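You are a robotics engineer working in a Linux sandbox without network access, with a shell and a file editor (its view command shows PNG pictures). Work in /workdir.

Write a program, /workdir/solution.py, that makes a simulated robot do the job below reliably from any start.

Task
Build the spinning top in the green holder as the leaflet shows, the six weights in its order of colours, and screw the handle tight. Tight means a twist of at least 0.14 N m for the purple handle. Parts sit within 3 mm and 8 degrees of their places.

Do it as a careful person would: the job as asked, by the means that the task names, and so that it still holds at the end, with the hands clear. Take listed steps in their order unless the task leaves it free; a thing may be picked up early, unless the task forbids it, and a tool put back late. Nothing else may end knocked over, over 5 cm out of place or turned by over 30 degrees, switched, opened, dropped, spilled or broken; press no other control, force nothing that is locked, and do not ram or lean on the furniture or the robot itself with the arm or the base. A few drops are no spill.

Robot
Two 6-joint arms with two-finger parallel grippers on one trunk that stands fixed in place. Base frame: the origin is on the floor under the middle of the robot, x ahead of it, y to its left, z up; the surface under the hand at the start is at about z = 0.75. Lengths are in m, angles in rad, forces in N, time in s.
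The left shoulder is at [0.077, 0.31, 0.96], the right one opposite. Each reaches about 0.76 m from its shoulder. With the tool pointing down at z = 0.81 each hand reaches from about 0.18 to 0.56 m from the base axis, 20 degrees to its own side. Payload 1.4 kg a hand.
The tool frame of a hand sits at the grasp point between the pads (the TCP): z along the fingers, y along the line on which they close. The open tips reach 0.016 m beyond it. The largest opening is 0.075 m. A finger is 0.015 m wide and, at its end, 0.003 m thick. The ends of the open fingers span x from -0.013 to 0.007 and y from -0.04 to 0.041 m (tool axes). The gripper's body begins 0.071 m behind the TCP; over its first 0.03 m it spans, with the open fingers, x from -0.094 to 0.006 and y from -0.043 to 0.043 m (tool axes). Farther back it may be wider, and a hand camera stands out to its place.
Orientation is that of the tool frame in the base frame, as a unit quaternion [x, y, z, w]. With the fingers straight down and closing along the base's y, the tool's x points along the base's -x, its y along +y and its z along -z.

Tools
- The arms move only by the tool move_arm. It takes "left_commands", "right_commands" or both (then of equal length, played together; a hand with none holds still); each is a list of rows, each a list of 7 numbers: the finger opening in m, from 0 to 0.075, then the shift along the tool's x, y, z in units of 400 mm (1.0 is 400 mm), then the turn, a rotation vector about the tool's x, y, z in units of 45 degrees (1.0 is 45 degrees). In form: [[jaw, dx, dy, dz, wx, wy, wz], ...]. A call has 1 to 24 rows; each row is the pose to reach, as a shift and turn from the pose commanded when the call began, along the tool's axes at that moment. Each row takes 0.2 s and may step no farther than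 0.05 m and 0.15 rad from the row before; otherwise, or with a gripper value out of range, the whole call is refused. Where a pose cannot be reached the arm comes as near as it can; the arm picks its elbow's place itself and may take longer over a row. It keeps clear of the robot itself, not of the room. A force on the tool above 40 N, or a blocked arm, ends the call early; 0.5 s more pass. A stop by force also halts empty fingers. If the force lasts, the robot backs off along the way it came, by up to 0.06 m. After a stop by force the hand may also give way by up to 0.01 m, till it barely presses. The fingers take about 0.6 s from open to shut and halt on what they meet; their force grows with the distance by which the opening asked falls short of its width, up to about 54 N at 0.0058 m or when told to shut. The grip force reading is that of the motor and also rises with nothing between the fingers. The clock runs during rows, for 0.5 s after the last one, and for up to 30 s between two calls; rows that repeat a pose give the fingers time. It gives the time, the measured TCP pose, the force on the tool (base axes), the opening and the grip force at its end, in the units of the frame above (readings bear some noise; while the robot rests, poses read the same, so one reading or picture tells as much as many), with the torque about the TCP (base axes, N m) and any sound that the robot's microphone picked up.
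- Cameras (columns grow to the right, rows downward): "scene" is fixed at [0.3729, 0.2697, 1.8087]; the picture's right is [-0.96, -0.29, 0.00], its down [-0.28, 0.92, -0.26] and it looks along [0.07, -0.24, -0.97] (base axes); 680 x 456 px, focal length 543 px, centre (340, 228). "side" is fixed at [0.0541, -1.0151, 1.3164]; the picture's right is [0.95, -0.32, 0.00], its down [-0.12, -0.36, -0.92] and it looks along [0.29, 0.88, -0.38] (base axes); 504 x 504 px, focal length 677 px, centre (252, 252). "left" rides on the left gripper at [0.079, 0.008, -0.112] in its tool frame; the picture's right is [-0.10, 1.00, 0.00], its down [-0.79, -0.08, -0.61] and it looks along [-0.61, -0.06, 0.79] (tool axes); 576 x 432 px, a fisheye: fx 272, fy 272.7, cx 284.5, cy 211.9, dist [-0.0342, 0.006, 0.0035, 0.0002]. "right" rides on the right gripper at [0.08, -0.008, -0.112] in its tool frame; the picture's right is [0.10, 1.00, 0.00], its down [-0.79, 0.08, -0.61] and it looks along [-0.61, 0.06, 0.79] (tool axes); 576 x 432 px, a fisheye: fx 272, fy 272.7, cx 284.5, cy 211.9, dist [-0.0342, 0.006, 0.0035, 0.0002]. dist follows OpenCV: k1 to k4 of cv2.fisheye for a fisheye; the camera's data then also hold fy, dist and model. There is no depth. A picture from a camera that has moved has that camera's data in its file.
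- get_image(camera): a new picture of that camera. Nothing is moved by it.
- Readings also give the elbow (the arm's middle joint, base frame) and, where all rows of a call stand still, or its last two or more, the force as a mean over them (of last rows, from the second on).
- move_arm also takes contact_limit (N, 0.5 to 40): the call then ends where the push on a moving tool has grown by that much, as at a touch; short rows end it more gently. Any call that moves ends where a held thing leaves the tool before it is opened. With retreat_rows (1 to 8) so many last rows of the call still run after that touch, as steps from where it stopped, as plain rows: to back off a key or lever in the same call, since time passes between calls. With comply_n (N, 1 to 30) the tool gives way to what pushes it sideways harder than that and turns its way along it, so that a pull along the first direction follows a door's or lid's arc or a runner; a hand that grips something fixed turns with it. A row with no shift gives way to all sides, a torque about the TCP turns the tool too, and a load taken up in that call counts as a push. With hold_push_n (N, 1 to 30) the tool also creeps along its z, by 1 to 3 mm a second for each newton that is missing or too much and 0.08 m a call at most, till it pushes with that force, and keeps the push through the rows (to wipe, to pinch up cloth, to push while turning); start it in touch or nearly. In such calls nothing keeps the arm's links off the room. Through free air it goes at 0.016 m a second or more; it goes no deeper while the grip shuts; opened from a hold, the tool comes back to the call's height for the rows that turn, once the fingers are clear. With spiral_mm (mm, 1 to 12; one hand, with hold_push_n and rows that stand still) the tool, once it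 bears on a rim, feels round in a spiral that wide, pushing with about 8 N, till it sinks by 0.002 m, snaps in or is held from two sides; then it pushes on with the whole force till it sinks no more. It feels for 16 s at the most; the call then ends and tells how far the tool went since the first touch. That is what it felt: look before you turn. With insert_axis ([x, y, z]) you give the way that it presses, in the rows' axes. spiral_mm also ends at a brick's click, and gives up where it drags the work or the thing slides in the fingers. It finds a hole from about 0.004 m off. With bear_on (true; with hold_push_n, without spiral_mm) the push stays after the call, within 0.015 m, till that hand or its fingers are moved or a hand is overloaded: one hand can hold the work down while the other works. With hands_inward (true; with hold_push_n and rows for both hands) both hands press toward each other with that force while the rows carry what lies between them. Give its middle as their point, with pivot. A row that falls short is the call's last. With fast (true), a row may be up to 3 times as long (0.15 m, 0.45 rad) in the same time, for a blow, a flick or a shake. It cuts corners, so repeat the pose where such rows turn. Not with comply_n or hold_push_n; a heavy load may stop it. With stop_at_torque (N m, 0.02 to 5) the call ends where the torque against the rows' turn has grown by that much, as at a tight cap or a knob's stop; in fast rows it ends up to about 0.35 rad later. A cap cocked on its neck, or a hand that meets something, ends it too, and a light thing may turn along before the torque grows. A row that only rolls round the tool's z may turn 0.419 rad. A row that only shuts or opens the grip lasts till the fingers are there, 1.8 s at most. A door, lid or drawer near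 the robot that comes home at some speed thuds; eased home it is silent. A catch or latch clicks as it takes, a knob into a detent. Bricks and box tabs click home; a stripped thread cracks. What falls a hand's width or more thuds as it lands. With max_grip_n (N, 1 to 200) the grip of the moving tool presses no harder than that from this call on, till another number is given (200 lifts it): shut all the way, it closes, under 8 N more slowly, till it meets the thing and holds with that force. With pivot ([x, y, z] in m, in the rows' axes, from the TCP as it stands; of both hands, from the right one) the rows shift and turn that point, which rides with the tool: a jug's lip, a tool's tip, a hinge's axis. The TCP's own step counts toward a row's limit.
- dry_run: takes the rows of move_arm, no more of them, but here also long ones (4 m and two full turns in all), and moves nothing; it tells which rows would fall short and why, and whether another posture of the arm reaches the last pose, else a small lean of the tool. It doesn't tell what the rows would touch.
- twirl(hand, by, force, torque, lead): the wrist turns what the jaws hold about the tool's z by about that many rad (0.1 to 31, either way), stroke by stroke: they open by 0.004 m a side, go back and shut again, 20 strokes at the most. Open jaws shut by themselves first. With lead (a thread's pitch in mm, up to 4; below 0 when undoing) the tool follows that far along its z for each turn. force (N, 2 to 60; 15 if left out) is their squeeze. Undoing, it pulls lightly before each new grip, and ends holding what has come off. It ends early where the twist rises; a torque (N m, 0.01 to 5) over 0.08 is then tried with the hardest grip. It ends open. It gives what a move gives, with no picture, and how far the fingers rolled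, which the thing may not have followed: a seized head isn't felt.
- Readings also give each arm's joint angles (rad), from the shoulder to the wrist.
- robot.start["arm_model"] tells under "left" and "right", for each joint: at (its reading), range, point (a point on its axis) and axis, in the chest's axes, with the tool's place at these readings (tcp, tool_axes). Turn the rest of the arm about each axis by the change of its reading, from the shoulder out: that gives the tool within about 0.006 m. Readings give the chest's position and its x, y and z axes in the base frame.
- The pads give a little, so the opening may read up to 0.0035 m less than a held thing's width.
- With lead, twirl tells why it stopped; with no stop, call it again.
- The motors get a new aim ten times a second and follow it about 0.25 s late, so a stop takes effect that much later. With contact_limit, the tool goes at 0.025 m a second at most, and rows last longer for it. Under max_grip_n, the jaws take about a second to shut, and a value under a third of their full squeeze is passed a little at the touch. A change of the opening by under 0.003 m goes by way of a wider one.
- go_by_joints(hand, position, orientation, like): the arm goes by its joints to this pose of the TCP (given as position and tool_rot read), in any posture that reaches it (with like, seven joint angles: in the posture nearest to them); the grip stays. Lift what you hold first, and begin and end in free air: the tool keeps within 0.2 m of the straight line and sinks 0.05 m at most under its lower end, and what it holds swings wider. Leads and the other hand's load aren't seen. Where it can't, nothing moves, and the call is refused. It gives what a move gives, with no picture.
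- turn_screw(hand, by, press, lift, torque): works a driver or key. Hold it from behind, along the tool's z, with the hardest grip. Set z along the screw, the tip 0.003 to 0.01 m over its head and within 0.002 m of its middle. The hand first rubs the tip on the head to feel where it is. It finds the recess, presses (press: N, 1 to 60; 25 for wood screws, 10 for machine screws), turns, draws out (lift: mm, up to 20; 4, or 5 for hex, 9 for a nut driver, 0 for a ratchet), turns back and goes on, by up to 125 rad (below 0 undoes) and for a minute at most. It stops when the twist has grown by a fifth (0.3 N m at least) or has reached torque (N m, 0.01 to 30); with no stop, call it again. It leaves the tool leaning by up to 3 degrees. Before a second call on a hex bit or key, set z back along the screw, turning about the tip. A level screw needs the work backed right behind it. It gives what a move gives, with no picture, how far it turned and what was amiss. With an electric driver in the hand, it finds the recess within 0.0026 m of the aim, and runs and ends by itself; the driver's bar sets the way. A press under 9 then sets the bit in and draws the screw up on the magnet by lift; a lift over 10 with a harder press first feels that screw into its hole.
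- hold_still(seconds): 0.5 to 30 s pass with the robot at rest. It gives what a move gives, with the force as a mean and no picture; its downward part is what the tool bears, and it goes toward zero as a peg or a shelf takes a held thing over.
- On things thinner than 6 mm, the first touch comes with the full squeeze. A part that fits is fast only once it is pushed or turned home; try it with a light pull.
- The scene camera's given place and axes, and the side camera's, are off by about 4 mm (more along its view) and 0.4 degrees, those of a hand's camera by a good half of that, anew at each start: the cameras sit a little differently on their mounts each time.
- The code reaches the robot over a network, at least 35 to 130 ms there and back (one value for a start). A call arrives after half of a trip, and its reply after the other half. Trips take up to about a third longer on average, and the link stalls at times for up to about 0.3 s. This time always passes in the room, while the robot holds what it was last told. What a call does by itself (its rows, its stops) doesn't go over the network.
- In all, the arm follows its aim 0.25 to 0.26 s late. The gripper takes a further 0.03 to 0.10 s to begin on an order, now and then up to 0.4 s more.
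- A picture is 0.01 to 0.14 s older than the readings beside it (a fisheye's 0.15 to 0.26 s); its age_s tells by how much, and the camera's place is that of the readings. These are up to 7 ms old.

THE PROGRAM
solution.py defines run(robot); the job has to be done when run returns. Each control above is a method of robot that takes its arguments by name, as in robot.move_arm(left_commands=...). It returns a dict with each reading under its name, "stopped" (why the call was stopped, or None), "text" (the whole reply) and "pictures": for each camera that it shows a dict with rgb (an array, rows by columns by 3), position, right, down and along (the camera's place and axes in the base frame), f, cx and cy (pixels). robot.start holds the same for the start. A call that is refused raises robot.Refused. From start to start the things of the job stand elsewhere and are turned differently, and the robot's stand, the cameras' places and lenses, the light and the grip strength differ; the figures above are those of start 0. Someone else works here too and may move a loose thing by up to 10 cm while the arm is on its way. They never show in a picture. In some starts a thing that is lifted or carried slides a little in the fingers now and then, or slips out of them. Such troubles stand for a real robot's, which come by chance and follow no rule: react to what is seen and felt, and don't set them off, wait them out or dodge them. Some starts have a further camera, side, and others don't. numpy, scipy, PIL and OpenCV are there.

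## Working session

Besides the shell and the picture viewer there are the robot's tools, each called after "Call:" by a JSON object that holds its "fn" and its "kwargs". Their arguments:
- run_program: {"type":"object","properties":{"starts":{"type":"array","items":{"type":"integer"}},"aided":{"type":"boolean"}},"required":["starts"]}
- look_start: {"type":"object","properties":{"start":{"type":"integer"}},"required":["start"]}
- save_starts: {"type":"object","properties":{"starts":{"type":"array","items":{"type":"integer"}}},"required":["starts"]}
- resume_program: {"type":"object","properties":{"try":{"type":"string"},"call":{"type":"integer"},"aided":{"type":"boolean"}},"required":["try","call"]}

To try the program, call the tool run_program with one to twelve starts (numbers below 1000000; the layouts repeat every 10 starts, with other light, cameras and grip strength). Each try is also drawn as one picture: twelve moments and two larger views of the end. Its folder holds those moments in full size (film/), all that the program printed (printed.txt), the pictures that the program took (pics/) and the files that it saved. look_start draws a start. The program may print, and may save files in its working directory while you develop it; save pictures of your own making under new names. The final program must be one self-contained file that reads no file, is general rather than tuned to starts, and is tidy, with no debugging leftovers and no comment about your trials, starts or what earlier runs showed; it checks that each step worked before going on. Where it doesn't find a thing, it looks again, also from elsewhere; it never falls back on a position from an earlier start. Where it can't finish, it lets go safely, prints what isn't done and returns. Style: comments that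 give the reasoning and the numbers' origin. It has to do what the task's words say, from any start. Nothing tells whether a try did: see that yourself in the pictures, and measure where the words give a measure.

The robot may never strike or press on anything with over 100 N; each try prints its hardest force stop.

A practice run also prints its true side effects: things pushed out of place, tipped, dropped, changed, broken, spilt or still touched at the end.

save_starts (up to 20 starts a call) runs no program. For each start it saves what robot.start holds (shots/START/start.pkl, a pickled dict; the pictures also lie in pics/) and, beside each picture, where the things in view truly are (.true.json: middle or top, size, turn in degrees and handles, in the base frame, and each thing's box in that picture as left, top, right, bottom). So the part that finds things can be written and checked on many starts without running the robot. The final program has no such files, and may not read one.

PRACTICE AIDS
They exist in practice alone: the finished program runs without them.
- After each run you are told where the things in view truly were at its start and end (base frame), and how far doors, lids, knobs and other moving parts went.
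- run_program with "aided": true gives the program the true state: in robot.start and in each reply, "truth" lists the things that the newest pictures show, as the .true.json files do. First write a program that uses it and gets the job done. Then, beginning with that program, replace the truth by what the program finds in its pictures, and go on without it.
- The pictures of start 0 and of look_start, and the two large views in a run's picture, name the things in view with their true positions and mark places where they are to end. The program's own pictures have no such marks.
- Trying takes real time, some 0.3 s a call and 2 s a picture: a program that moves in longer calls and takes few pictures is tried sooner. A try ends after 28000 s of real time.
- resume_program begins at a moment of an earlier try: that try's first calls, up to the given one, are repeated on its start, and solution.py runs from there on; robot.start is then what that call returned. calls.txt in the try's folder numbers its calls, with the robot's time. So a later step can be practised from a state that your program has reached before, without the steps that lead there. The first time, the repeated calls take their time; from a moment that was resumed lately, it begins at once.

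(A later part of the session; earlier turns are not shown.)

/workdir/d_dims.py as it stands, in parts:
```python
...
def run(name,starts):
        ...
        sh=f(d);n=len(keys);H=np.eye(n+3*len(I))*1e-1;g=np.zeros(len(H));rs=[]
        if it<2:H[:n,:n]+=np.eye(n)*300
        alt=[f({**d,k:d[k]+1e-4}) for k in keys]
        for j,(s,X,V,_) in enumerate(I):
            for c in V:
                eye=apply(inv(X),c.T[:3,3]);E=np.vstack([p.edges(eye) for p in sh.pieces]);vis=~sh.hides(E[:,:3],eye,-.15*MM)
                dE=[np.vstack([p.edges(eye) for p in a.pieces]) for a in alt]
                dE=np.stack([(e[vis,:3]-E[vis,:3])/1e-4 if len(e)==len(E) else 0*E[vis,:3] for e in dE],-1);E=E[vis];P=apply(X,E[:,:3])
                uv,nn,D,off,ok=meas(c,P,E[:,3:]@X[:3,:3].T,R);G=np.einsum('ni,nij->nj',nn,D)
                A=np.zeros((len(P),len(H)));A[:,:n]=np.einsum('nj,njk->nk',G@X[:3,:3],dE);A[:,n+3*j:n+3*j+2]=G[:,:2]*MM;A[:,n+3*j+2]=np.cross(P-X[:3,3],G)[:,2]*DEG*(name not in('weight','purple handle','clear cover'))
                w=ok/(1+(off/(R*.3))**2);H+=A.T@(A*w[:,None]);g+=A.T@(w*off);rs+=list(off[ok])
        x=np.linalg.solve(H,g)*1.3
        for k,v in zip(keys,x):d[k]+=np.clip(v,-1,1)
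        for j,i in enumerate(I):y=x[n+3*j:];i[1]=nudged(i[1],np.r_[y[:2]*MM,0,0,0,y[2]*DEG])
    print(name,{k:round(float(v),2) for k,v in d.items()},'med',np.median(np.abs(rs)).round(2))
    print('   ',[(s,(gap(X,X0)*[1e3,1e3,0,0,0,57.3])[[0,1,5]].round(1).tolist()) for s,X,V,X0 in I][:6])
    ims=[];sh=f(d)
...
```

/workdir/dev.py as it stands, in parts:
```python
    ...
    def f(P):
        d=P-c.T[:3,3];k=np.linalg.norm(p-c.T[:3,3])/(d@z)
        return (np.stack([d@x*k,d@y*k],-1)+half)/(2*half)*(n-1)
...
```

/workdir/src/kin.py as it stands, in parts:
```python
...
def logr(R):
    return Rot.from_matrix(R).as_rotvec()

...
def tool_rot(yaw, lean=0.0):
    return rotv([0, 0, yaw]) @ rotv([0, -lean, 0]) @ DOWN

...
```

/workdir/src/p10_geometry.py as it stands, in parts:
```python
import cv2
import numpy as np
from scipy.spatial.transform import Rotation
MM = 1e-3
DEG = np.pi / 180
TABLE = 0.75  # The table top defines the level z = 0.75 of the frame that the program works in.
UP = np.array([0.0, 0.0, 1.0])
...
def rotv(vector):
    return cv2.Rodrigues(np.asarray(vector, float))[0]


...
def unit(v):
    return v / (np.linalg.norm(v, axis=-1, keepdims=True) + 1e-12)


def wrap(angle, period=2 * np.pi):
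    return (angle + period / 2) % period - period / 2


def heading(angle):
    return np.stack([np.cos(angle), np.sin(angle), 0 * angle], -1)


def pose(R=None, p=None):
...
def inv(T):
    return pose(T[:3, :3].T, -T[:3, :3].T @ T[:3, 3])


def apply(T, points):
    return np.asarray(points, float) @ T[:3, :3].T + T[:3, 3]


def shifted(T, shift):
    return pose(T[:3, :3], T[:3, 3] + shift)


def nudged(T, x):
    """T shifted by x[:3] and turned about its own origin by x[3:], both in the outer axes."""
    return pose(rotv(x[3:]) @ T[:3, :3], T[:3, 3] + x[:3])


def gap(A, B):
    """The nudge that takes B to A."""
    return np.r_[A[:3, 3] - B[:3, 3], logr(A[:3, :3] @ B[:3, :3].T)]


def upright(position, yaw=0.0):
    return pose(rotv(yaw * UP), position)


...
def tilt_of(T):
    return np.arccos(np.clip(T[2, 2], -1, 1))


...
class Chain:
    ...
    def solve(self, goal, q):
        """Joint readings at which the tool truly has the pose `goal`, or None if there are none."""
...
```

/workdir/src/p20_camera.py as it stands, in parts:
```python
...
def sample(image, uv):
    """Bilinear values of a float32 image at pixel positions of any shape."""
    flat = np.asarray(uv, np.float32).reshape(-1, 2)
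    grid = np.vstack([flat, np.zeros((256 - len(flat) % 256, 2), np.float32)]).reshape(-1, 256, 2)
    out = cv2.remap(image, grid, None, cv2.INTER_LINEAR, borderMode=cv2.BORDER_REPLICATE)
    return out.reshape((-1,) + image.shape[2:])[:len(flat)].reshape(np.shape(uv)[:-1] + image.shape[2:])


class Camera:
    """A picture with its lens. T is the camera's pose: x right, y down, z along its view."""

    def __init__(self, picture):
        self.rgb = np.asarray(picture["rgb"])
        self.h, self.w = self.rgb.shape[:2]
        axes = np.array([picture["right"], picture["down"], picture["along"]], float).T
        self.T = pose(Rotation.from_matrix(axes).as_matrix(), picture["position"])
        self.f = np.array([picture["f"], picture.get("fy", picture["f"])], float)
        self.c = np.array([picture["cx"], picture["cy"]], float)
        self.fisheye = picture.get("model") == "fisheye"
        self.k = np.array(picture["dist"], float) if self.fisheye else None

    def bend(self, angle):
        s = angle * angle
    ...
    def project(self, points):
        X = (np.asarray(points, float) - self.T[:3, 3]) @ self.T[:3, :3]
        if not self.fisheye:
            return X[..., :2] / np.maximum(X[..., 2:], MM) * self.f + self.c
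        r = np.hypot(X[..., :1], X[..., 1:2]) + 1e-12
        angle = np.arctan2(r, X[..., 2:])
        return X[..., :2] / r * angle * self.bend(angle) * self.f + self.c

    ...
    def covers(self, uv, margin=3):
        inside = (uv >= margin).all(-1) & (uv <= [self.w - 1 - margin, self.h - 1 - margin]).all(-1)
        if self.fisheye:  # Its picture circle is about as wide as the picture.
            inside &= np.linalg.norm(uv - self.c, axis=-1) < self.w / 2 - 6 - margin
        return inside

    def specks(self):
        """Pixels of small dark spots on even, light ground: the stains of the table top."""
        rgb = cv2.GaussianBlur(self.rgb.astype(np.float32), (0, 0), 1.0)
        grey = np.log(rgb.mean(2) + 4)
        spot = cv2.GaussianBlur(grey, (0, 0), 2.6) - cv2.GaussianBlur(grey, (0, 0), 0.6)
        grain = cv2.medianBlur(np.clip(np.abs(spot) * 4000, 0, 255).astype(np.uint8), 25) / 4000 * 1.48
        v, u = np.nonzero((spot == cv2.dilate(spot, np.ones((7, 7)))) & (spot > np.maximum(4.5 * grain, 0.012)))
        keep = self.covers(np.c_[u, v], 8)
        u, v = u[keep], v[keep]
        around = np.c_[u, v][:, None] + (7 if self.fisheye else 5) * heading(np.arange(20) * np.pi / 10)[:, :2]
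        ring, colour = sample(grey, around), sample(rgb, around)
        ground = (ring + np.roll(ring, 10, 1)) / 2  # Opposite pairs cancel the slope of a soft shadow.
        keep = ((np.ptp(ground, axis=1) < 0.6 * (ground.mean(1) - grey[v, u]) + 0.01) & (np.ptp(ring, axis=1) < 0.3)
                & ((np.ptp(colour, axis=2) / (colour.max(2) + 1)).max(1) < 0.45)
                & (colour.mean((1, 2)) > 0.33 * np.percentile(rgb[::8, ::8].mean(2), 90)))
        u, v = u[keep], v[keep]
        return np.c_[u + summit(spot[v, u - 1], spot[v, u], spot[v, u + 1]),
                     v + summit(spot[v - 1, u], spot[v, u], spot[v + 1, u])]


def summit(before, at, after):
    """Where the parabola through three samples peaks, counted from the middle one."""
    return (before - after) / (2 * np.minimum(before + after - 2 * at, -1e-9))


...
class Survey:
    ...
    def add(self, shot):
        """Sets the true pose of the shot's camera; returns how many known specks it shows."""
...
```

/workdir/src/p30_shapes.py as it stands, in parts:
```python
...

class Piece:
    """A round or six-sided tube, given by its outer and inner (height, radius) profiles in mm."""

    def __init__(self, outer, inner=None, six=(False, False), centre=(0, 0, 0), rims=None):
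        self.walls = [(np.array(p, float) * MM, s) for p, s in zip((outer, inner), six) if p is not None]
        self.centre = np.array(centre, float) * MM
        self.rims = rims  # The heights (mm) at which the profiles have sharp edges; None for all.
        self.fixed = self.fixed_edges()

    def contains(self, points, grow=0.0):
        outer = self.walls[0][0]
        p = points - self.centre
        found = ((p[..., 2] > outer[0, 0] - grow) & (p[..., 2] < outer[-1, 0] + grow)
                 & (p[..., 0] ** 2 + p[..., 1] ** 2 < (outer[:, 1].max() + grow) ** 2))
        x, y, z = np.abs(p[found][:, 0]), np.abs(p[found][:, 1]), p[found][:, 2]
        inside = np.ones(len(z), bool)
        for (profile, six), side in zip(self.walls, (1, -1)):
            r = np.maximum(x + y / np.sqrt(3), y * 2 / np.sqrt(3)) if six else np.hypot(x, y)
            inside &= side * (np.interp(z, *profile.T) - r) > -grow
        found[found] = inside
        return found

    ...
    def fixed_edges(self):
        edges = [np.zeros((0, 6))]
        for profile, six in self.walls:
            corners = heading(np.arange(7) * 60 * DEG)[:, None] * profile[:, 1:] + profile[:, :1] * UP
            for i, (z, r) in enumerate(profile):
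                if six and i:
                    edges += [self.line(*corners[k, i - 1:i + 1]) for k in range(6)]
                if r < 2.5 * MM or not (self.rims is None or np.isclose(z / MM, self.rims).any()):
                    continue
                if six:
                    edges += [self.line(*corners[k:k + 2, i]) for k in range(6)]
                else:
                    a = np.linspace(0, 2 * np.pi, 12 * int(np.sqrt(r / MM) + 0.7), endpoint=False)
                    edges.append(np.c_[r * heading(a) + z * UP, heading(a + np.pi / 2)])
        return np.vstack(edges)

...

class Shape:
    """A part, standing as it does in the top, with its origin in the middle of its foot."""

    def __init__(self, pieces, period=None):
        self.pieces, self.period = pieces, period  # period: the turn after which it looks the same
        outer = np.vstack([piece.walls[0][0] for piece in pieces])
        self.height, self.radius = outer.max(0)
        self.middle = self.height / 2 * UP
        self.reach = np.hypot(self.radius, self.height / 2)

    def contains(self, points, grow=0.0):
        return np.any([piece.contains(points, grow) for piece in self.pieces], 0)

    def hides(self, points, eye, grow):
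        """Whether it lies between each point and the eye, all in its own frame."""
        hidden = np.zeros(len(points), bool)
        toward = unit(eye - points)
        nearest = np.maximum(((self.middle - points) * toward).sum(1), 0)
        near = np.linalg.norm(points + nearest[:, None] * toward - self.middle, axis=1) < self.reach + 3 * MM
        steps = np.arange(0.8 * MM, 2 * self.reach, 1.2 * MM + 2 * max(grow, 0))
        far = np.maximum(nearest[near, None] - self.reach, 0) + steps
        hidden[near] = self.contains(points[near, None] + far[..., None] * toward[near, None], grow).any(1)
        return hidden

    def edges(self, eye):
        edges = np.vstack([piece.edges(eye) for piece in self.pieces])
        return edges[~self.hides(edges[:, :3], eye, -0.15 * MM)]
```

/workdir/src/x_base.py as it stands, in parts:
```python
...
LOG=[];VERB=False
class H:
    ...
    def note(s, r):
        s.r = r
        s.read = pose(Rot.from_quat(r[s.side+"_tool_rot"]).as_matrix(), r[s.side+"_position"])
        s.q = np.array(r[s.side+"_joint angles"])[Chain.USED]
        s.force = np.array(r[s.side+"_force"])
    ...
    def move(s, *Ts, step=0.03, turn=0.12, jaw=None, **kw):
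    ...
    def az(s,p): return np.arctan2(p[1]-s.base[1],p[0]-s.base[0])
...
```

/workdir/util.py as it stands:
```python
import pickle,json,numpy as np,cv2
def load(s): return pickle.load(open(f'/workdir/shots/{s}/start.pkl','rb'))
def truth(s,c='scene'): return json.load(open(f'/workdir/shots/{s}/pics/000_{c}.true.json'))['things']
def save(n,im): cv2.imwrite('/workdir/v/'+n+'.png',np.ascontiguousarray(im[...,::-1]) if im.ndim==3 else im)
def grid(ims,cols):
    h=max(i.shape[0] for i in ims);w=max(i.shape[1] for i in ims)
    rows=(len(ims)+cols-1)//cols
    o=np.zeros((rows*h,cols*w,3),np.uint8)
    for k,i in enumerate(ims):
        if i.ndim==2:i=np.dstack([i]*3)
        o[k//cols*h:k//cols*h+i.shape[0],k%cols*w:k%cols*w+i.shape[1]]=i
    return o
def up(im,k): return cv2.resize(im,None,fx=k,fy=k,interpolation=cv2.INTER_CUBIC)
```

View /workdir/v/a.png

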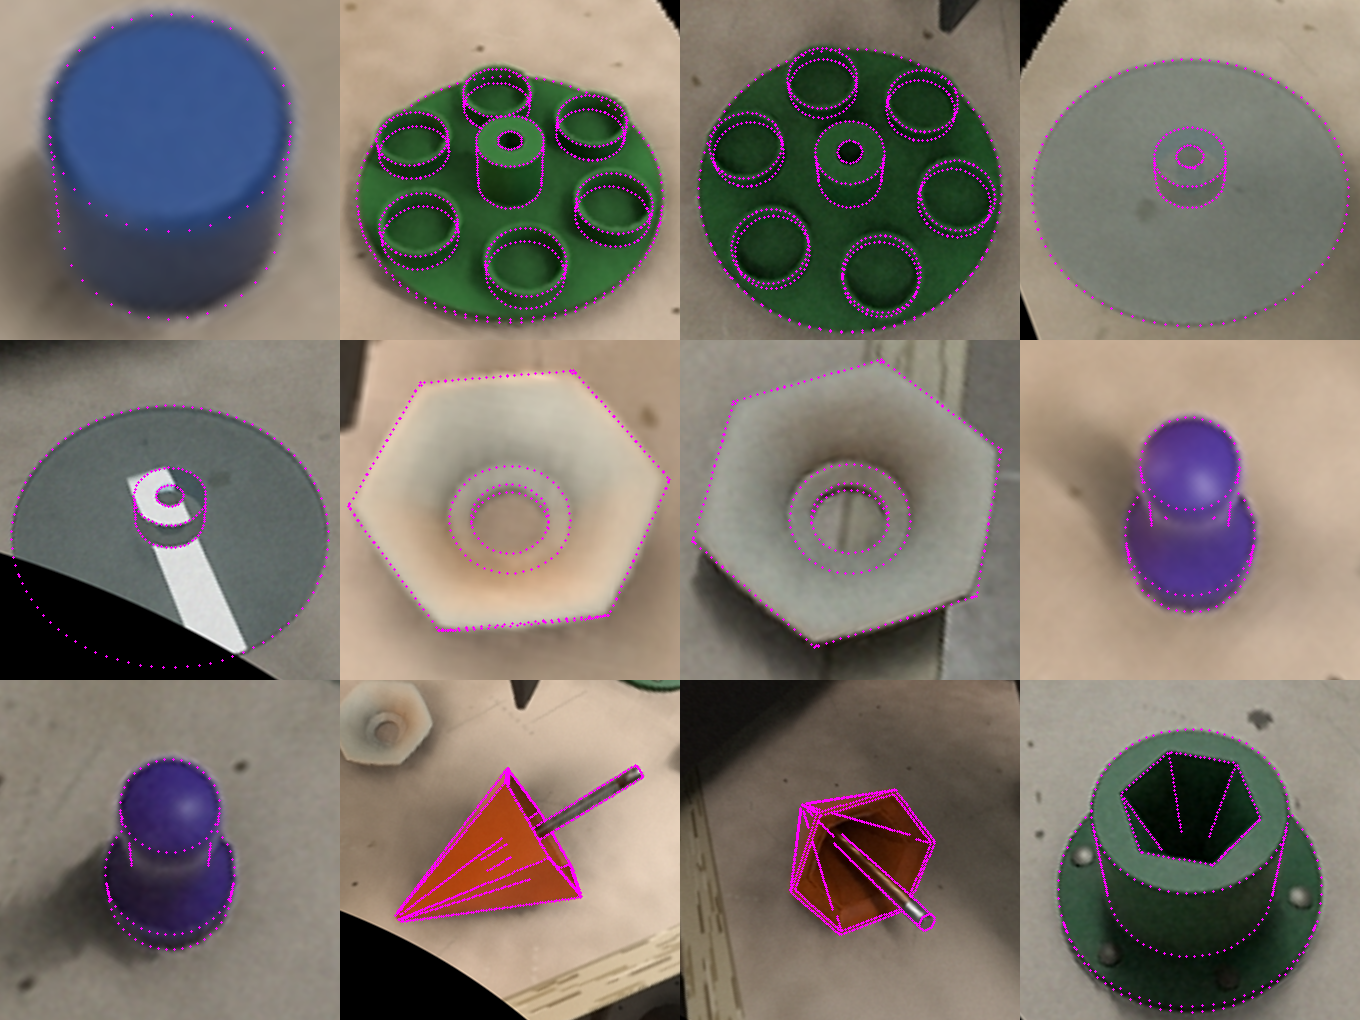

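Call:
{"fn": "save_starts", "kwargs": {"starts": [20,21,22,23,24,25,26,27,28,29,30,31,32,33,34,35,36,37,38,39]}}

```text
shots/20: start.pkl, pics/000_scene.true.json, pics/000_right.true.json, pics/000_left.true.json, pics/000_side.true.json
shots/21: start.pkl, pics/000_scene.true.json, pics/000_right.true.json, pics/000_left.true.json, pics/000_side.true.json
shots/22: start.pkl, pics/000_scene.true.json, pics/000_right.true.json, pics/000_left.true.json, pics/000_side.true.json
shots/23: start.pkl, pics/000_scene.true.json, pics/000_right.true.json, pics/000_left.true.json, pics/000_side.true.json
shots/24: start.pkl, pics/000_scene.true.json, pics/000_right.true.json, pics/000_left.true.json, pics/000_side.true.json
shots/25: start.pkl, pics/000_scene.true.json, pics/000_right.true.json, pics/000_left.true.json, pics/000_side.true.json
shots/26: start.pkl, pics/000_scene.true.json, pics/000_right.true.json, pics/000_left.true.json, pics/000_side.true.json
shots/27: start.pkl, pics/000_scene.true.json, pics/000_right.true.json, pics/000_left.true.json, pics/000_side.true.json
shots/28: start.pkl, pics/000_scene.true.json, pics/000_right.true.json, pics/000_left.true.json, pics/000_side.true.json
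shots/29: start.pkl, pics/000_scene.true.json, pics/000_right.true.json, pics/000_left.true.json, pics/000_side.true.json
shots/30: start.pkl, pics/000_scene.true.json, pics/000_right.true.json, pics/000_left.true.json, pics/000_side.true.json
shots/31: start.pkl, pics/000_scene.true.json, pics/000_right.true.json, pics/000_left.true.json, pics/000_side.true.json
shots/32: start.pkl, pics/000_scene.true.json, pics/000_right.true.json, pics/000_left.true.json, pics/000_side.true.json
shots/33: start.pkl, pics/000_scene.true.json, pics/000_right.true.json, pics/000_left.true.json, pics/000_side.true.json
shots/34: start.pkl, pics/000_scene.true.json, pics/000_right.true.json, pics/000_left.true.json, pics/000_side.true.json
shots/35: start.pkl, pics/000_scene.true.json, pics/000_right.true.json, pics/000_left.true.json, pics/000_side.true.json
shots/36: start.pkl, pics/000_scene.true.json, pics/000_right.true.json, pics/000_left.true.json, pics/000_side.true.json
shots/37: start.pkl, pics/000_scene.true.json, pics/000_right.true.json, pics/000_left.true.json, pics/000_side.true.json
shots/38: start.pkl, pics/000_scene.true.json, pics/000_right.true.json, pics/000_left.true.json, pics/000_side.true.json
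shots/39: start.pkl, pics/000_scene.true.json, pics/000_right.true.json, pics/000_left.true.json, pics/000_side.true.json
```

```bash
cd /workdir
python3 -c "
from dev import *
from collections import defaultdict
S=defaultdict(list);ims=[]
for s in range(40):
    st=load(s)
    if 'side' not in st['pictures']:print('no side',s)
    for cn in ('scene','left','right'):
        c=Camera(st['pictures'][cn]);x=cv2.GaussianBlur(c.rgb.astype(np.float32),(0,0),.7)
        X,Y=np.meshgrid(np.arange(.35,.65,.01),np.arange(-.2,.3,.01));uv=c.project(np.dstack([X,Y,X*0+.75]));p=sample(x,uv[c.covers(uv)]);p=p[p.mean(1)>.6*np.percentile(p.mean(1),90)];w=np.median(p,0)
        S['white'].append([*(w/w.mean()),w.mean()])
        h=cv2.cvtColor(x/w.astype(np.float32),cv2.COLOR_RGB2HSV);t=cv2.cvtColor((p/w)[None].astype(np.float32),cv2.COLOR_RGB2HSV)[0];S['table'].append([0,np.percentile(t[:,1],90),1])
        for t in truth(s,cn):
            p=np.array(t['centre'])
            if 'cone' in t['name']:p=p-0.02*(rotv(UP*t['yaw']*DEG)@rotv([71*DEG,0,0]))[:,2]
            if 'cover' in t['name'] or 'rotor' in t['name']:p=p+[.03,0,-.005]
            uv=c.project(p)
            if not c.covers(uv,10) or c.fisheye and uv[1]>175:continue
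            v=h[int(round(uv[1])),int(round(uv[0]))].copy();v[0]=(v[0]+40)%360-40;S[t['name']].append(v)
np.set_printoptions(precision=2)
for k,v in S.items():print(k,len(v),*np.percentile(v,[0,4,50,96,100],axis=0).T)
"
```

```text
white 120 [1.   1.02 1.08 1.13 1.17] [0.99 1.   1.02 1.03 1.04] [0.81 0.85 0.9  0.95 0.97] [113.13 121.98 151.55 188.96 205.25]
table 120 [0. 0. 0. 0. 0.] [0.04 0.05 0.08 0.15 0.18] [1. 1. 1. 1. 1.]
orange cone 100 [-11.11  17.81  20.66  34.67 242.9 ] [0.01 0.05 0.83 0.91 0.96] [0.32 0.44 0.75 0.99 1.11]
white ring 57 [-31.73 -14.14 156.46 214.77 259.8 ] [0.01 0.01 0.04 0.12 0.2 ] [0.22 0.38 0.74 0.98 1.06]
green rotor 41 [125.48 129.03 133.93 137.23 141.83] [0.47 0.49 0.55 0.69 0.74] [0.3  0.31 0.45 0.51 0.52]
red weight 115 [-39.68 -18.5    0.93 225.51 287.09] [0.02 0.03 0.45 0.65 0.68] [0.18 0.47 0.88 1.18 1.34]
yellow weight 104 [  2.7   38.43  47.42 214.42 226.01] [0.   0.02 0.58 0.81 0.84] [0.4  0.6  1.03 1.2  1.28]
blue weight 121 [ 14.37 112.11 221.44 223.98 232.9 ] [0.   0.02 0.52 0.7  0.75] [0.14 0.42 0.94 1.26 1.33]
clear cover 40 [195.02 196.78 200.87 205.06 206.1 ] [0.14 0.15 0.18 0.21 0.23] [0.73 0.77 0.84 0.96 0.99]
purple handle 73 [ 10.58  34.39 248.91 256.18 301.77] [0.   0.01 0.54 0.65 0.67] [0.32 0.4  0.76 1.05 1.12]
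brown cone 39 [-24.18  -4.35   6.61  20.3  299.33] [0.05 0.14 0.29 0.47 0.58] [0.13 0.18 0.3  0.38 0.39]
olive crate 6 [ 72.08  72.1   74.18 186.15 210.51] [0.09 0.1  0.22 0.28 0.28] [0.11 0.12 0.21 1.02 1.22]
leaflet 3 [25.58 25.64 26.37 26.49 26.5 ] [0.3  0.31 0.35 0.36 0.36] [0.58 0.59 0.7  0.71 0.71]
```

```bash
cd /workdir && python3 - <<'E'
s=open('src/p30_shapes.py').read()
i=s.index('class Shape:')
s=s[:i]+'''class Shape:
    """A part, standing as it does in the top, with its origin in the middle of its foot."""

    def __init__(self, pieces, six_fold=False, stands=True, lies=None):
        self.pieces, self.six_fold = pieces, six_fold
        self.height, self.radius = np.vstack([piece.walls[0][0] for piece in pieces]).max(0)
        self.middle = self.height / 2 * UP
        self.reach = np.hypot(self.radius, self.height / 2)
        # Points well inside the main piece: in any picture they fall on the part's own colour.
        profile = pieces[0].walls[0][0]
        z = np.linspace(profile[0, 0], profile[-1, 0], 52)[6:-6]
        self.body = 0.6 * np.interp(z, *profile.T)[:, None] * heading(2.4 * np.arange(40)) + z[:, None] * UP
        self.centre = np.average(z, weights=np.interp(z, *profile.T) ** 2) * UP
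        # The ways in which it rests, with its centre over the origin. `lies` gives the two
        # (height, radius) points in mm that touch the table when it is on its side.
        self.rests = [np.eye(4)] if stands else []
        if lies is not None:
            (z0, r0), (z1, r1) = np.array(lies) * MM
            R = rotv([np.arctan2(z1 - z0, r1 - r0), 0, 0])
            self.rests.append(pose(R, np.r_[-(R @ self.centre)[:2], -(R @ [0, -r0, z0])[2]]))

    def hides(self, points, eye, grow):
        """Whether it lies between each point and the eye, all in its own frame."""
        hidden = np.zeros(len(points), bool)
        toward = unit(eye - points)
        nearest = np.clip(((self.middle - points) * toward).sum(1), 0, np.linalg.norm(eye - points, axis=1))
        near = np.linalg.norm(points + nearest[:, None] * toward - self.middle, axis=1) < self.reach + 3 * MM
        if near.any():
            steps = np.arange(0.8 * MM, 2 * self.reach, 1.2 * MM + max(grow, 0))
            far = np.maximum(nearest[near, None] - self.reach, 0) + steps
            along = points[near, None] + far[..., None] * toward[near, None]
            hidden[near] = np.any([piece.contains(along, grow).any(1) for piece in self.pieces], 0)
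        return hidden

    def edges(self, eye):
        edges = np.vstack([piece.edges(eye) for piece in self.pieces])
        return edges[~self.hides(edges[:, :3], eye, -0.1 * MM)]

    def distance(self, points):
        """Roughly how far the nearest of the points is from its outside; below zero if within."""
        least = np.inf
        for piece in self.pieces:
            (profile, six), p = piece.walls[0], points - piece.centre
            across = girth(p, six) - np.interp(p[:, 2], *profile.T)
            along = np.maximum(profile[0, 0] - p[:, 2], p[:, 2] - profile[-1, 0])
            least = min(least, np.maximum(across * (0.87 if six else 1), along).min())
        return least


# The parts' measures in mm, taken from hand-camera pictures from many sides. Radii of six-sided
# walls go to the corners.
CUPS = 40.3 * heading(-np.arange(6) * 60 * DEG)  # clockwise, seen from above
HOLDER = Shape([Piece([(6, 29.3), (52, 29.3)], [(22, 9.8), (52, 21.4)], six=(False, True), rims=[6, 52]),
                Piece([(0, 46.1), (6, 46.1)])], six_fold=True)
CONE = Shape([Piece([(0, 2.6), (98.7, 40.7)], [(20, 0), (86, 27), (87, 33), (98.7, 37.6)], (True, True), rims=[98.7]),
              Piece([(60, 3.5), (155.5, 3.5)], rims=[155.5])], six_fold=True, stands=False, lies=[(0, 2.3), (98.7, 35.3)])
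RING = Shape([Piece([(0, 27), (15.2, 33.5)], [(0, 8.3), (3.6, 8.3), (3.7, 13), (10, 17), (15.1, 27)], six=(True, False),
                    rims=[3.6, 3.7, 15.2])], six_fold=True)
ROTOR = Shape([Piece([(6, 57.2), (9, 57.2)]), Piece([(9, 12), (33, 12)], [(10, 4.3), (33, 4.3)], rims=[9, 33])]
              + [Piece([(9, 14.6), (17, 14.6)], [(9, 12.4), (17, 12.4)], centre=cup) for cup in CUPS], six_fold=True)
WEIGHT = Shape([Piece([(0.4, 10.9), (21.6, 10.9)])], lies=[(0, 11), (22, 11)])
COVER = Shape([Piece([(0, 54.2), (3, 54.2)], rims=[3]),
               Piece([(3, 12), (16, 12)], [(4, 4.4), (16, 4.4)], rims=[3, 16])])
HANDLE = Shape([Piece([(0, 13.1), (13.5, 13.1), (20, 7.6), (42, 7.6), (45, 8.6), (52.5, 8.6), (56, 4)], rims=[0, 13.5, 52.5])],
               lies=[(13.5, 13.1), (52.5, 8.6)])


class Thing:
    """One part of the job. T is its pose as last seen, or None while it isn't found."""

    def __init__(self, name, shape, colour):
        self.name, self.shape, self.colour = name, shape, colour
        self.T = None
        self.built_in = False

    @property
    def centre(self):
        return apply(self.T, self.shape.centre)


'''
s=s.replace('''        x, y, z = np.abs(p[found][:, 0]), np.abs(p[found][:, 1]), p[found][:, 2]
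        inside = np.ones(len(z), bool)
        for (profile, six), side in zip(self.walls, (1, -1)):
            r = np.maximum(x + y / np.sqrt(3), y * 2 / np.sqrt(3)) if six else np.hypot(x, y)
            inside &= side * (np.interp(z, *profile.T) - r) > -grow
''','''        p = p[found]
        inside = np.ones(len(p), bool)
        for (profile, six), side in zip(self.walls, (1, -1)):
            inside &= side * (np.interp(p[:, 2], *profile.T) - girth(p, six)) > -grow
''').replace('''class Piece:''','''def girth(points, six):
    """The radius of the circle, or of the hexagon with a corner on x, that passes through each point."""
    x, y = np.abs(points[:, 0]), np.abs(points[:, 1])
    return np.maximum(x + y / np.sqrt(3), y * 2 / np.sqrt(3)) if six else np.hypot(x, y)


class Piece:''').replace('''        for profile, six in self.walls:
            corners''','''        for inner, (profile, six) in enumerate(self.walls):
            corners''').replace("if six and i:","if six and i and not inner:")
open('src/p30_shapes.py','w').write(s)
s=open('src/p20_camera.py').read()
s=s.replace('''if self.fisheye else None
''','''if self.fisheye else None
        self.mount, self.jaw = None, None  # For a hand's camera: its pose in the tool frame, and the opening.
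''',1)
s=s.replace('''    def specks(self):''','''    def behind_fingers(self, points, margin=1.5 * MM):
        if self.mount is None:
            return np.zeros(len(points), bool)
        eye, p = self.mount[:3, 3], apply(self.mount @ inv(self.T), points)
        ray = p - eye
        hidden = -ray[:, 0] > ray[:, 2] * np.tan(53 * DEG)  # Rays flatter than this meet the gripper's body.
        for z in np.r_[np.arange(-62, 0, 4), np.arange(0, 17.1, 1.7)] * MM:
            x, y = (eye + ray * ((z - eye[2]) / np.maximum(ray[:, 2:], MM)))[:, :2].T
            back, thickness = np.interp(z, FINGER[0], FINGER[1]), np.interp(z, FINGER[0], FINGER[2])
            out = np.abs(y) - self.jaw / 2
            hidden |= (z < p[:, 2]) & (x > back - margin) & (x < 7 * MM + margin) & (out > -margin) & (out < thickness + margin)
        return hidden

    @cached_property
    def colours(self):
        """For each colour, where the picture shows it. The table in front of the robot serves as white."""
        rgb = cv2.GaussianBlur(self.rgb.astype(np.float32), (0, 0), 0.7)
        uv = self.project(level_grid(TABLE, 10 * MM)[15:-15, 15:-15])
        table = sample(rgb, uv[self.covers(uv)]) if self.covers(uv).sum() > 50 else rgb[::8, ::8].reshape(-1, 3)
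        white = np.median(table[table.mean(1) >= 0.6 * np.percentile(table.mean(1), 90)], 0)
        hue, saturation, value = cv2.split(cv2.cvtColor(rgb / (white + 1), cv2.COLOR_RGB2HSV))
        masks = {name: ((hue - low) % 360 < high - low) & (saturation > least) & (value > dark)
                 for name, (low, high, least, dark) in HUES.items()}
        masks["pale"] = (saturation < 0.33) & (value > 0.3)
        return {name: mask.astype(np.float32) for name, mask in masks.items()}

    @cached_property
    def contrast(self):
        """The picture with hue stressed over brightness, so that edges of parts outdo those of shadows."""
        rgb = cv2.GaussianBlur(self.rgb.astype(np.float32), (0, 0), 0.7)
        grey = rgb.mean(2, keepdims=True)
        return 0.6 * grey + 1.3 * (rgb - grey)

    @cached_property
    def grain(self):
        return edge_directions(self.contrast)

    def shrink(self):
        """Frees what was derived from the picture."""
        for name in ("colours", "contrast", "grain"):
            self.__dict__.pop(name, None)

    def specks(self):''')
s=s.replace('''class Camera:''','''# Hue from and to in degrees, least saturation and least value against the table's. Under all lights
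# the parts' hues lie near red 0, orange 20, yellow 47, green 140, blue 221 and purple 250.
HUES = {"red": (-22, 10, 0.28, 0.3), "orange": (10, 33, 0.5, 0.2), "yellow": (36, 62, 0.4, 0.3),
        "green": (105, 175, 0.28, 0.05), "blue": (208, 235, 0.36, 0.2), "purple": (238, 285, 0.28, 0.12)}
# A finger's wedge at several z of the tool: the x of its sloping back, and its thickness.
FINGER = np.array([(-62, -96, 27), (-47, -94, 27), (-37, -60, 21), (-22, -38, 12), (-14, -31, 8), (3, -15, 4.5),
                   (15.5, -4, 3)]).T * MM


def level_grid(z, step):
    """Points on a level all over what the hands can reach in front of the robot."""
    x, y = np.meshgrid(np.arange(0.12, 0.84, step), np.arange(-0.46, 0.5, step))
    return np.dstack([x, y, np.full_like(x, z)])


def edge_directions(image):
    """Cosine and sine of twice each pixel's gradient angle, fading out where there is only noise."""
    gx, gy = cv2.Sobel(image, -1, 1, 0) / 8, cv2.Sobel(image, -1, 0, 1) / 8
    xx, yy, xy = (gx * gx).sum(2), (gy * gy).sum(2), (gx * gy).sum(2)
    level = 0.5 * (xx + yy + cv2.dilate(xx + yy, np.ones((3, 3)))) + 2.0 ** 2
    return np.dstack([xx - yy, 2 * xy]) / level[..., None]


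class Camera:''')
open('src/p20_camera.py','w').write(s)
s=open('src/p10_geometry.py').read()
s=s.replace("import cv2\n","from functools import cached_property\n\nimport cv2\n",1)
open('src/p10_geometry.py','w').write(s)
E
cat > src/p40_finding.py <<'E'
# ---------------------------------------------------------------- finding and measuring the parts

def in_sight(camera, points, others):
    """Which points the picture shows, with neither the fingers nor one of the other things before them."""
    shown = camera.covers(camera.project(points), 4) & ~camera.behind_fingers(points)
    for other in others:
        if other.T is not None and shown.any():
            back = inv(other.T)
            shown[shown] = ~other.shape.hides(apply(back, points[shown]), apply(back, camera.T[:3, 3]), 0.7 * MM)
    return shown


def outline(shape, T, camera, others):
    """The edge points that a picture should show of a part: positions, pixels, normals and pixel slopes."""
    edges = shape.edges(apply(inv(T), camera.T[:3, 3]))
    edges = edges[in_sight(camera, apply(T, edges[:, :3]), others)]
    points = apply(T, edges[:, :3])
    uv, slopes = camera.slopes(points)
    along = unit(np.einsum("nij,nj->ni", slopes, edges[:, 3:] @ T[:3, :3].T))
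    return points, uv, np.c_[-along[:, 1], along[:, 0]], slopes


def likeness(thing, T, cameras, others, shifts=np.zeros((1, 3))):
    """How well the pictures agree with the thing at T plus each shift: the shares of edges and of colour."""
    edges, colour, counts = np.zeros(len(shifts)), np.zeros(len(shifts)), np.array([10.0, 2.0])
    shifts = shifts.astype(np.float32)
    for camera in cameras:
        _, uv, normal, slopes = outline(thing.shape, T, camera, others)
        every = slice(None, None, 1 + len(uv) // 300)
        uv, (nx, ny), slopes = uv[every], normal[every].T, slopes[every]
        at = (shifts @ slopes.reshape(-1, 3).T).reshape(len(shifts), -1, 2) + uv
        edges += sample(camera.grain, at).reshape(len(shifts), -1) @ np.c_[nx * nx - ny * ny, 2 * nx * ny].ravel()
        body = apply(T, thing.shape.body)
        inner, slopes = camera.slopes(body[in_sight(camera, body, others)])
        at = (shifts @ slopes.reshape(-1, 3).T).reshape(len(shifts), -1, 2) + inner
        colour += sample(camera.colours[thing.colour], at).sum(1)
        counts += len(uv), len(inner)
    return edges / counts[0], colour / counts[1]


def score(thing, T, cameras, others, shifts=np.zeros((1, 3))):
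    edges, colour = likeness(thing, T, cameras, others, shifts)
    return np.maximum(edges, 0) * np.minimum(colour / 0.7, 1)


def search(thing, poses, cameras, others, span, step, axes=np.eye(3)[:2]):
    """The best of the poses, each tried on a grid of shifts along two axes, and its score."""
    steps = np.arange(-round(span / step), round(span / step) + 1) * step
    shifts = np.dstack(np.meshgrid(steps, steps)).reshape(-1, 2) @ axes
    scores = np.array([score(thing, T, cameras, others, shifts) for T in poses])
    which, shift = np.unravel_index(scores.argmax(), scores.shape)
    return shifted(poses[which], shifts[shift]), scores.max()


def fit(members, cameras, others, spread, prior=None, reaches=(3, 2, 1.5, 1.5)):
    """Fits a rigid group of (shape, pose) to the pictures' edges; returns the first member's pose.

    `spread` is the covariance of a nudge of that pose about `prior`, before the pictures are seen.
    """
    T = members[0][1]
    prior = T if prior is None else prior
    offsets = [(shape, inv(T) @ own) for shape, own in members]
    stiffness = np.linalg.inv(spread)
    for reach in reaches:
        H, g = stiffness.copy(), stiffness @ gap(prior, T)
        group = [SimpleNamespace(shape=shape, T=T @ offset) for shape, offset in offsets]
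        for camera in cameras:
            for member in group:
                before = list(others) + [other for other in group if other is not member]
                points, uv, normal, slopes = outline(member.shape, member.T, camera, before)
                miss, trust = nearest_edges(camera, uv, normal, reach)
                across = np.einsum("ni,nij->nj", normal, slopes)
                A = np.c_[across, np.cross(points - T[:3, 3], across)]
                # Neighbouring points err together, so each counts as if it were 1 px off.
                weight = trust / (1 + (miss / (0.45 * reach)) ** 2)
                H, g = H + A.T @ (A * weight[:, None]), g + A.T @ (weight * miss)
        T = nudged(T, np.linalg.solve(H, g))
    return T


def nearest_edges(camera, uv, normal, reach):
    """How far along each normal (px) the picture has an edge, and how clear that edge is (0 to 1)."""
    steps = np.arange(-reach - 1, reach + 1.01, 0.5)
    line = uv[:, None] + steps[:, None] * normal[:, None]
    side = np.c_[normal[:, 1], -normal[:, 0]][:, None]
    profile = sum(sample(camera.contrast, line + k * side) for k in (-1, 0, 1)) / 3
    rise = np.linalg.norm(profile[:, 2:] - profile[:, :-2], axis=2)
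    peaks = rise[:, 1:-1] * ((rise[:, 1:-1] >= rise[:, 2:]) & (rise[:, 1:-1] > rise[:, :-2]))
    n, i = np.arange(len(uv)), (peaks * np.exp(-(steps[2:-2] / reach) ** 2)).argmax(1)
    miss = steps[2:-2][i] + 0.5 * np.clip(summit(rise[n, i], rise[n, i + 1], rise[n, i + 2]), -1, 1)
    return miss, np.clip(peaks[n, i] / 3 - 0.4, 0, 1)


def turned_about(T, point, angle):
    return upright(point, angle) @ pose(p=-point) @ T


def best_views(cameras, point, count):
    """The pictures that show a point largest, with those from well above it first."""
    near = point + 12 * MM * np.vstack([np.eye(3), -np.eye(3)])
    shown = [camera for camera in cameras if in_sight(camera, near, []).mean() > 0.6]
    return sorted(shown, key=lambda camera: -detail(camera, point) * unit(camera.T[:3, 3] - point)[2])[:count]


def detail(camera, point):
    """Pixels to a metre at that point."""
    return camera.f[0] / np.linalg.norm(point - camera.T[:3, 3])


def measure_on_table(thing, T, cameras, others, span, turn):
    """Refines the pose of a thing that rests within `span` and `turn` of T; returns it and its score."""
    shape, centre = thing.shape, apply(T, thing.shape.centre)
    pixel = 1 / np.median([detail(camera, centre) for camera in cameras])
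    turns = shape.six_fold or tilt_of(T) > 0.1
    step = min(15 * DEG, 3 * pixel / (0.7 * shape.reach))
    count = round(turn / step) if turns else 0
    poses = [turned_about(T, centre, k * step) for k in range(-count, count + 1)]
    T, _ = search(thing, poses, cameras, others, span, 1.2 * pixel)
    spread = np.diag(np.array([3 * MM, 3 * MM, 0.01 * MM, 0.01 * DEG, 0.01 * DEG, (5 if turns else 0.01) * DEG]) ** 2)
    T = fit([(shape, T)], cameras, others, spread)
    return T, score(thing, T, cameras, others)[0]


def candidates(thing, cameras):
    """Places on the table where several pictures agree that the thing may be, best first.

    Things drawn on the leaflet or lying in trays are off the level, so the pictures disagree on them.
    Pale parts hardly differ from the table in colour and are found by their outline.
    """
    shape, step = thing.shape, 2 * MM
    (z, radius), six = shape.pieces[0].walls[0][0][-1], shape.pieces[0].walls[0][1]
    pale = thing.colour == "pale"
    grid = level_grid(TABLE + (z if pale else 25 * MM if shape in (CONE, HOLDER) else 10 * MM), step)
    votes, voters = 0.0, 0.3
    for camera in cameras:
        uv = camera.project(grid)
        coarse = in_sight(camera, grid[1::3, 1::3].reshape(-1, 3), []).reshape(grid[1::3, 1::3].shape[:2])
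        shown = cv2.resize(cv2.erode(coarse.astype(np.float32), None), grid.shape[1::-1])
        shown *= np.clip(unit(camera.T[:3, 3] - grid)[..., 2] - 0.25, 0, 0.4).astype(np.float32) / 0.4
        seen = edge_directions(sample(camera.contrast, uv)) if pale else sample(camera.colours[thing.colour], uv)[..., None]
        votes, voters = votes + seen * shown[..., None], voters + shown[..., None]
    votes = votes / voters
    if pale:
        half, maps = round(radius / step) + 3, []
        around = np.arange(360) * DEG
        for yaw in np.arange(0, 60, 6) * DEG if six else [0]:
            off = wrap(around - yaw, 60 * DEG) * six
            ring = np.round(half + heading(around) * (radius * (0.866 if six else 1) / np.cos(off) / step)[:, None]).astype(int)
            kernel = np.zeros((2 * half + 1, 2 * half + 1, 2), np.float32)
            np.add.at(kernel, (ring[:, 1], ring[:, 0]), heading(2 * (around - off))[:, :2] / 360)
            maps.append(sum(cv2.filter2D(votes[..., k], -1, kernel[..., k]) for k in (0, 1)))
        votes = cv2.GaussianBlur(np.max(maps, 0), (0, 0), 0.6)
    else:
        votes = cv2.GaussianBlur(votes[..., 0] ** 2, (0, 0), 0.45 * shape.radius / step)
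    peaks = (votes == cv2.dilate(votes, np.ones((11, 11)))) & (votes > 0.1)
    return (grid[peaks] * [1, 1, 0] + TABLE * UP)[np.argsort(-votes[peaks])[:6]]


def find(thing, cameras, others):
    """Looks for a thing all over the table; returns its pose and score, or None and 0."""
    found = [(None, 0.0)]
    for place in candidates(thing, cameras):
        taken = [other for other in others if other.T is not None and other.colour != "pale"
                 and other.shape.distance(apply(inv(other.T), place[None] + 8 * MM * UP)) < 3 * MM]
        views = best_views(cameras, place + 10 * MM * UP, 4)
        if taken or not views:
            continue
        for rest in thing.shape.rests:
            turn = 180 * DEG if tilt_of(rest) > 0.1 else 30 * DEG
            span = 7 * MM + 0.2 * thing.shape.reach * (thing.colour != "pale")
            found.append(measure_on_table(thing, shifted(rest, place), views, others, span, turn))
        if max(quality for _, quality in found) > SURE:
            break
    return max(found, key=lambda pair: pair[1])


SURE = 0.45
E
sed -i 's/^from functools import cached_property$/from functools import cached_property\nfrom types import SimpleNamespace/' src/p10_geometry.py
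cat >> dev.py <<'E'
def mk(): return [Thing('holder',HOLDER,'green'),Thing('green rotor',ROTOR,'green'),Thing('orange cone',CONE,'orange'),Thing('purple handle',HANDLE,'purple')]+[Thing(c+' weight',WEIGHT,c) for c in ('red','yellow','blue')*2]+[Thing('white ring',RING,'pale'),Thing('clear cover',COVER,'pale')]
E
cat > d_find.py <<'E'
from dev import *
for s in (0,3,7,9):
    V,T,st=views(s)
    for c in V:
        if c.fisheye:c.mount=inv(c.d['tool'])@c.T;c.jaw=c.d['width']
    for cams in (V[:10:1]+V[30:34],[V[9]]):
        th=mk();o=[];t0=time.time()
        for t in th:
            t.T,q=find(t,cams,[x for x in th if x is not t])
            tr=[x for x in st['truth'] if x['name']==t.name]
            if t.T is None:o.append(t.name+' NONE');continue
            p=apply(t.T,t.shape.middle)
            e=min([(p-x['centre'])*1000 for x in tr],key=np.linalg.norm) if tr else p*1000
            o.append('%s %.2f(%.2f) %.0f,%.0f%s'%(t.name.split()[-1][:4],q,likeness(t,t.T,best_views(cams,t.centre,4),[x for x in th if x is not t])[1][0],e[0],e[1],' LYING' if tilt_of(t.T)>.1 and t.shape is not CONE else ''))
        print(s,len(cams),'%.0fs'%(time.time()-t0),' | '.join(o))
E
python3 d_find.py
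```

```text
0 14 15s hold 0.66(0.93) 451,56 | roto 0.39(0.90) 2,6 | cone 0.63(0.93) 1,6 | hand 0.70(0.99) 1,6 | weig 0.73(0.99) 0,5 | weig 0.81(0.99) 0,6 | weig 0.76(0.99) 1,6 | weig 0.77(0.99) 0,6 | weig 0.79(0.83) 1,6 | weig 0.53(0.76) 1,6 | ring 0.57(0.99) 0,6 | cove 0.48(0.97) 0,6
0 1 1s hold 0.69(0.94) 450,56 | roto 0.48(0.95) 2,6 | cone 0.63(0.95) 1,6 | hand 0.58(0.95) 1,6 | weig 0.68(0.95) 0,5 | weig 0.66(0.95) 1,5 | weig 0.69(0.95) 1,6 | weig 0.67(0.95) 1,6 | weig 0.66(0.95) 0,6 | weig 0.63(0.95) 1,5 | ring 0.50(0.95) 0,6 | cove 0.55(0.95) -0,6
3 14 14s hold 0.57(0.97) 422,70 | roto 0.42(0.99) -3,-0 | cone 0.56(0.92) -2,-3 | hand 0.71(0.98) -4,-2 | weig 0.55(0.92) -1,-1 | weig 0.62(0.96) -1,-0 | weig 0.71(0.99) -4,-1 | weig 0.50(0.84) -1,0 | weig 0.55(0.89) -2,-0 | weig 0.37(0.81) -2,-1 | ring 0.66(0.99) -2,-1 | cove 0.50(0.99) -2,0
3 1 2s hold 0.65(0.95) 422,69 | roto 0.39(0.95) -4,-0 | cone 0.54(0.86) -2,-3 | hand 0.62(0.95) -4,-2 | weig 0.71(0.95) -1,0 | weig 0.70(0.95) -1,-1 | weig 0.62(0.95) -4,-1 | weig 0.70(0.95) -1,-1 | weig 0.71(0.95) -1,-1 | weig 0.68(0.95) -2,-1 | ring 0.52(0.95) -2,-1 | cove 0.57(0.95) -2,-0
7 14 13s hold 0.71(0.91) 450,50 | roto 0.53(0.99) 0,0 | cone 0.66(0.98) -1,-0 | hand 0.75(0.99) -1,0 | weig 0.81(0.99) -0,0 | weig 0.81(0.99) -0,-0 | weig 0.76(0.99) 0,-0 | weig 0.76(0.99) 0,0 | weig 0.81(0.99) -1,-0 | weig 0.77(0.99) 1,-0 | ring 0.58(0.98) -1,0 | cove 0.66(0.99) -0,1
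7 1 1s hold 0.71(0.95) 450,50 | roto 0.51(0.95) -0,1 | cone 0.60(0.94) -1,-1 | hand 0.64(0.95) -1,-0 | weig 0.71(0.95) -0,-0 | weig 0.69(0.95) -1,-0 | weig 0.74(0.95) 0,-0 | weig 0.72(0.95) -0,-0 | weig 0.75(0.95) 0,-0 | weig 0.71(0.95) -0,-1 | ring 0.54(0.95) -1,0 | cove 0.50(0.95) 1,1
9 14 15s hold 0.68(0.98) 457,32 | roto 0.48(0.99) -4,-2 | cone 0.65(0.93) -4,-4 | hand 0.70(0.99) -3,-3 | weig 0.75(0.99) -3,-4 | weig 0.79(0.99) -3,-4 | weig 0.77(0.99) -2,-4 | weig 0.75(0.99) -2,-4 | weig 0.75(0.99) -3,-3 | weig 0.77(0.99) -2,-5 | ring 0.56(0.99) -3,-4 | cove 0.64(0.99) -2,-3
9 1 2s hold 0.65(0.95) 457,32 | roto 0.41(0.95) -4,-2 | cone 0.59(0.87) -4,-3 | hand 0.69(0.95) -3,-3 | weig 0.71(0.95) -2,-5 | weig 0.72(0.95) -3,-5 | weig 0.73(0.95) -2,-5 | weig 0.68(0.95) -2,-4 | weig 0.64(0.95) -3,-3 LYING | weig 0.72(0.95) -2,-5 | ring 0.49(0.95) -3,-4 | cove 0.55(0.95) -2,-4
```

```bash
cd /workdir
cat > src/x3.py <<'E'
def run(robot):
    L=H(robot,'left'); R=H(robot,'right')
    LOG.append(dict(kind='start',r=robot.start))
    R.move(pose(tool_rot(-0.5),[0.25,-0.45,1.02]))
    def show(tag,T0):
        print(tag,'t',L.r['t'],'cmd',((L.cmd-T0)[:3,3]*1000).round(1),'read',((L.read-T0)[:3,3]*1000).round(1),np.degrees(logr(L.read[:3,:3]@T0[:3,:3].T)).round(1),'F',L.force,L.r['left_wrist_torque'],L.r['stopped'] or '')
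    p=np.array([0.45,0.05,0.93]);T0=pose(tool_rot(L.az(p),0.45),p)
    L.move(T0);show('arr',T0)
    for k in range(2):
        L.note(robot.hold_still(seconds=0.5+k));show('hold',T0)
    for ax in range(3):
        for d in (0.5,1,1.5,2,3,2,1,0):
            T=T0.copy();T[ax,3]+=d/1000;L.move(T);show('step',T0)
    p=np.array([0.5,0.32,0.79]);T0=pose(tool_rot(L.az(p),0.35),p)
    T=T0.copy();T[2,3]=0.93
    L.move(T,T0,jaw=0.02);show('above',T0)
    T[2,3]=0.755
    r=L.move(T,step=0.002,contact_limit=5);show('touch',T0);print([x for x in r['text'].split('\n') if not x.startswith(('left_','right_','chest','t:'))],list(r))
    L.cmd=L.read.copy();L.move(L.cmd);show('zero',T0)
    T=L.cmd.copy();T[2,3]+=0.02;L.move(T);show('up20',T0)
    for d in (16,2,2,2,2,2,2,-2,-2,-2,-2,-2,-2,-20):
        T=L.cmd.copy();T[2,3]-=d/1000;L.move(T,step=0.004);show('press',T0)
E
cat src/kin.py src/x_base.py src/x3.py > solution.py
```

```text
(no output)
```

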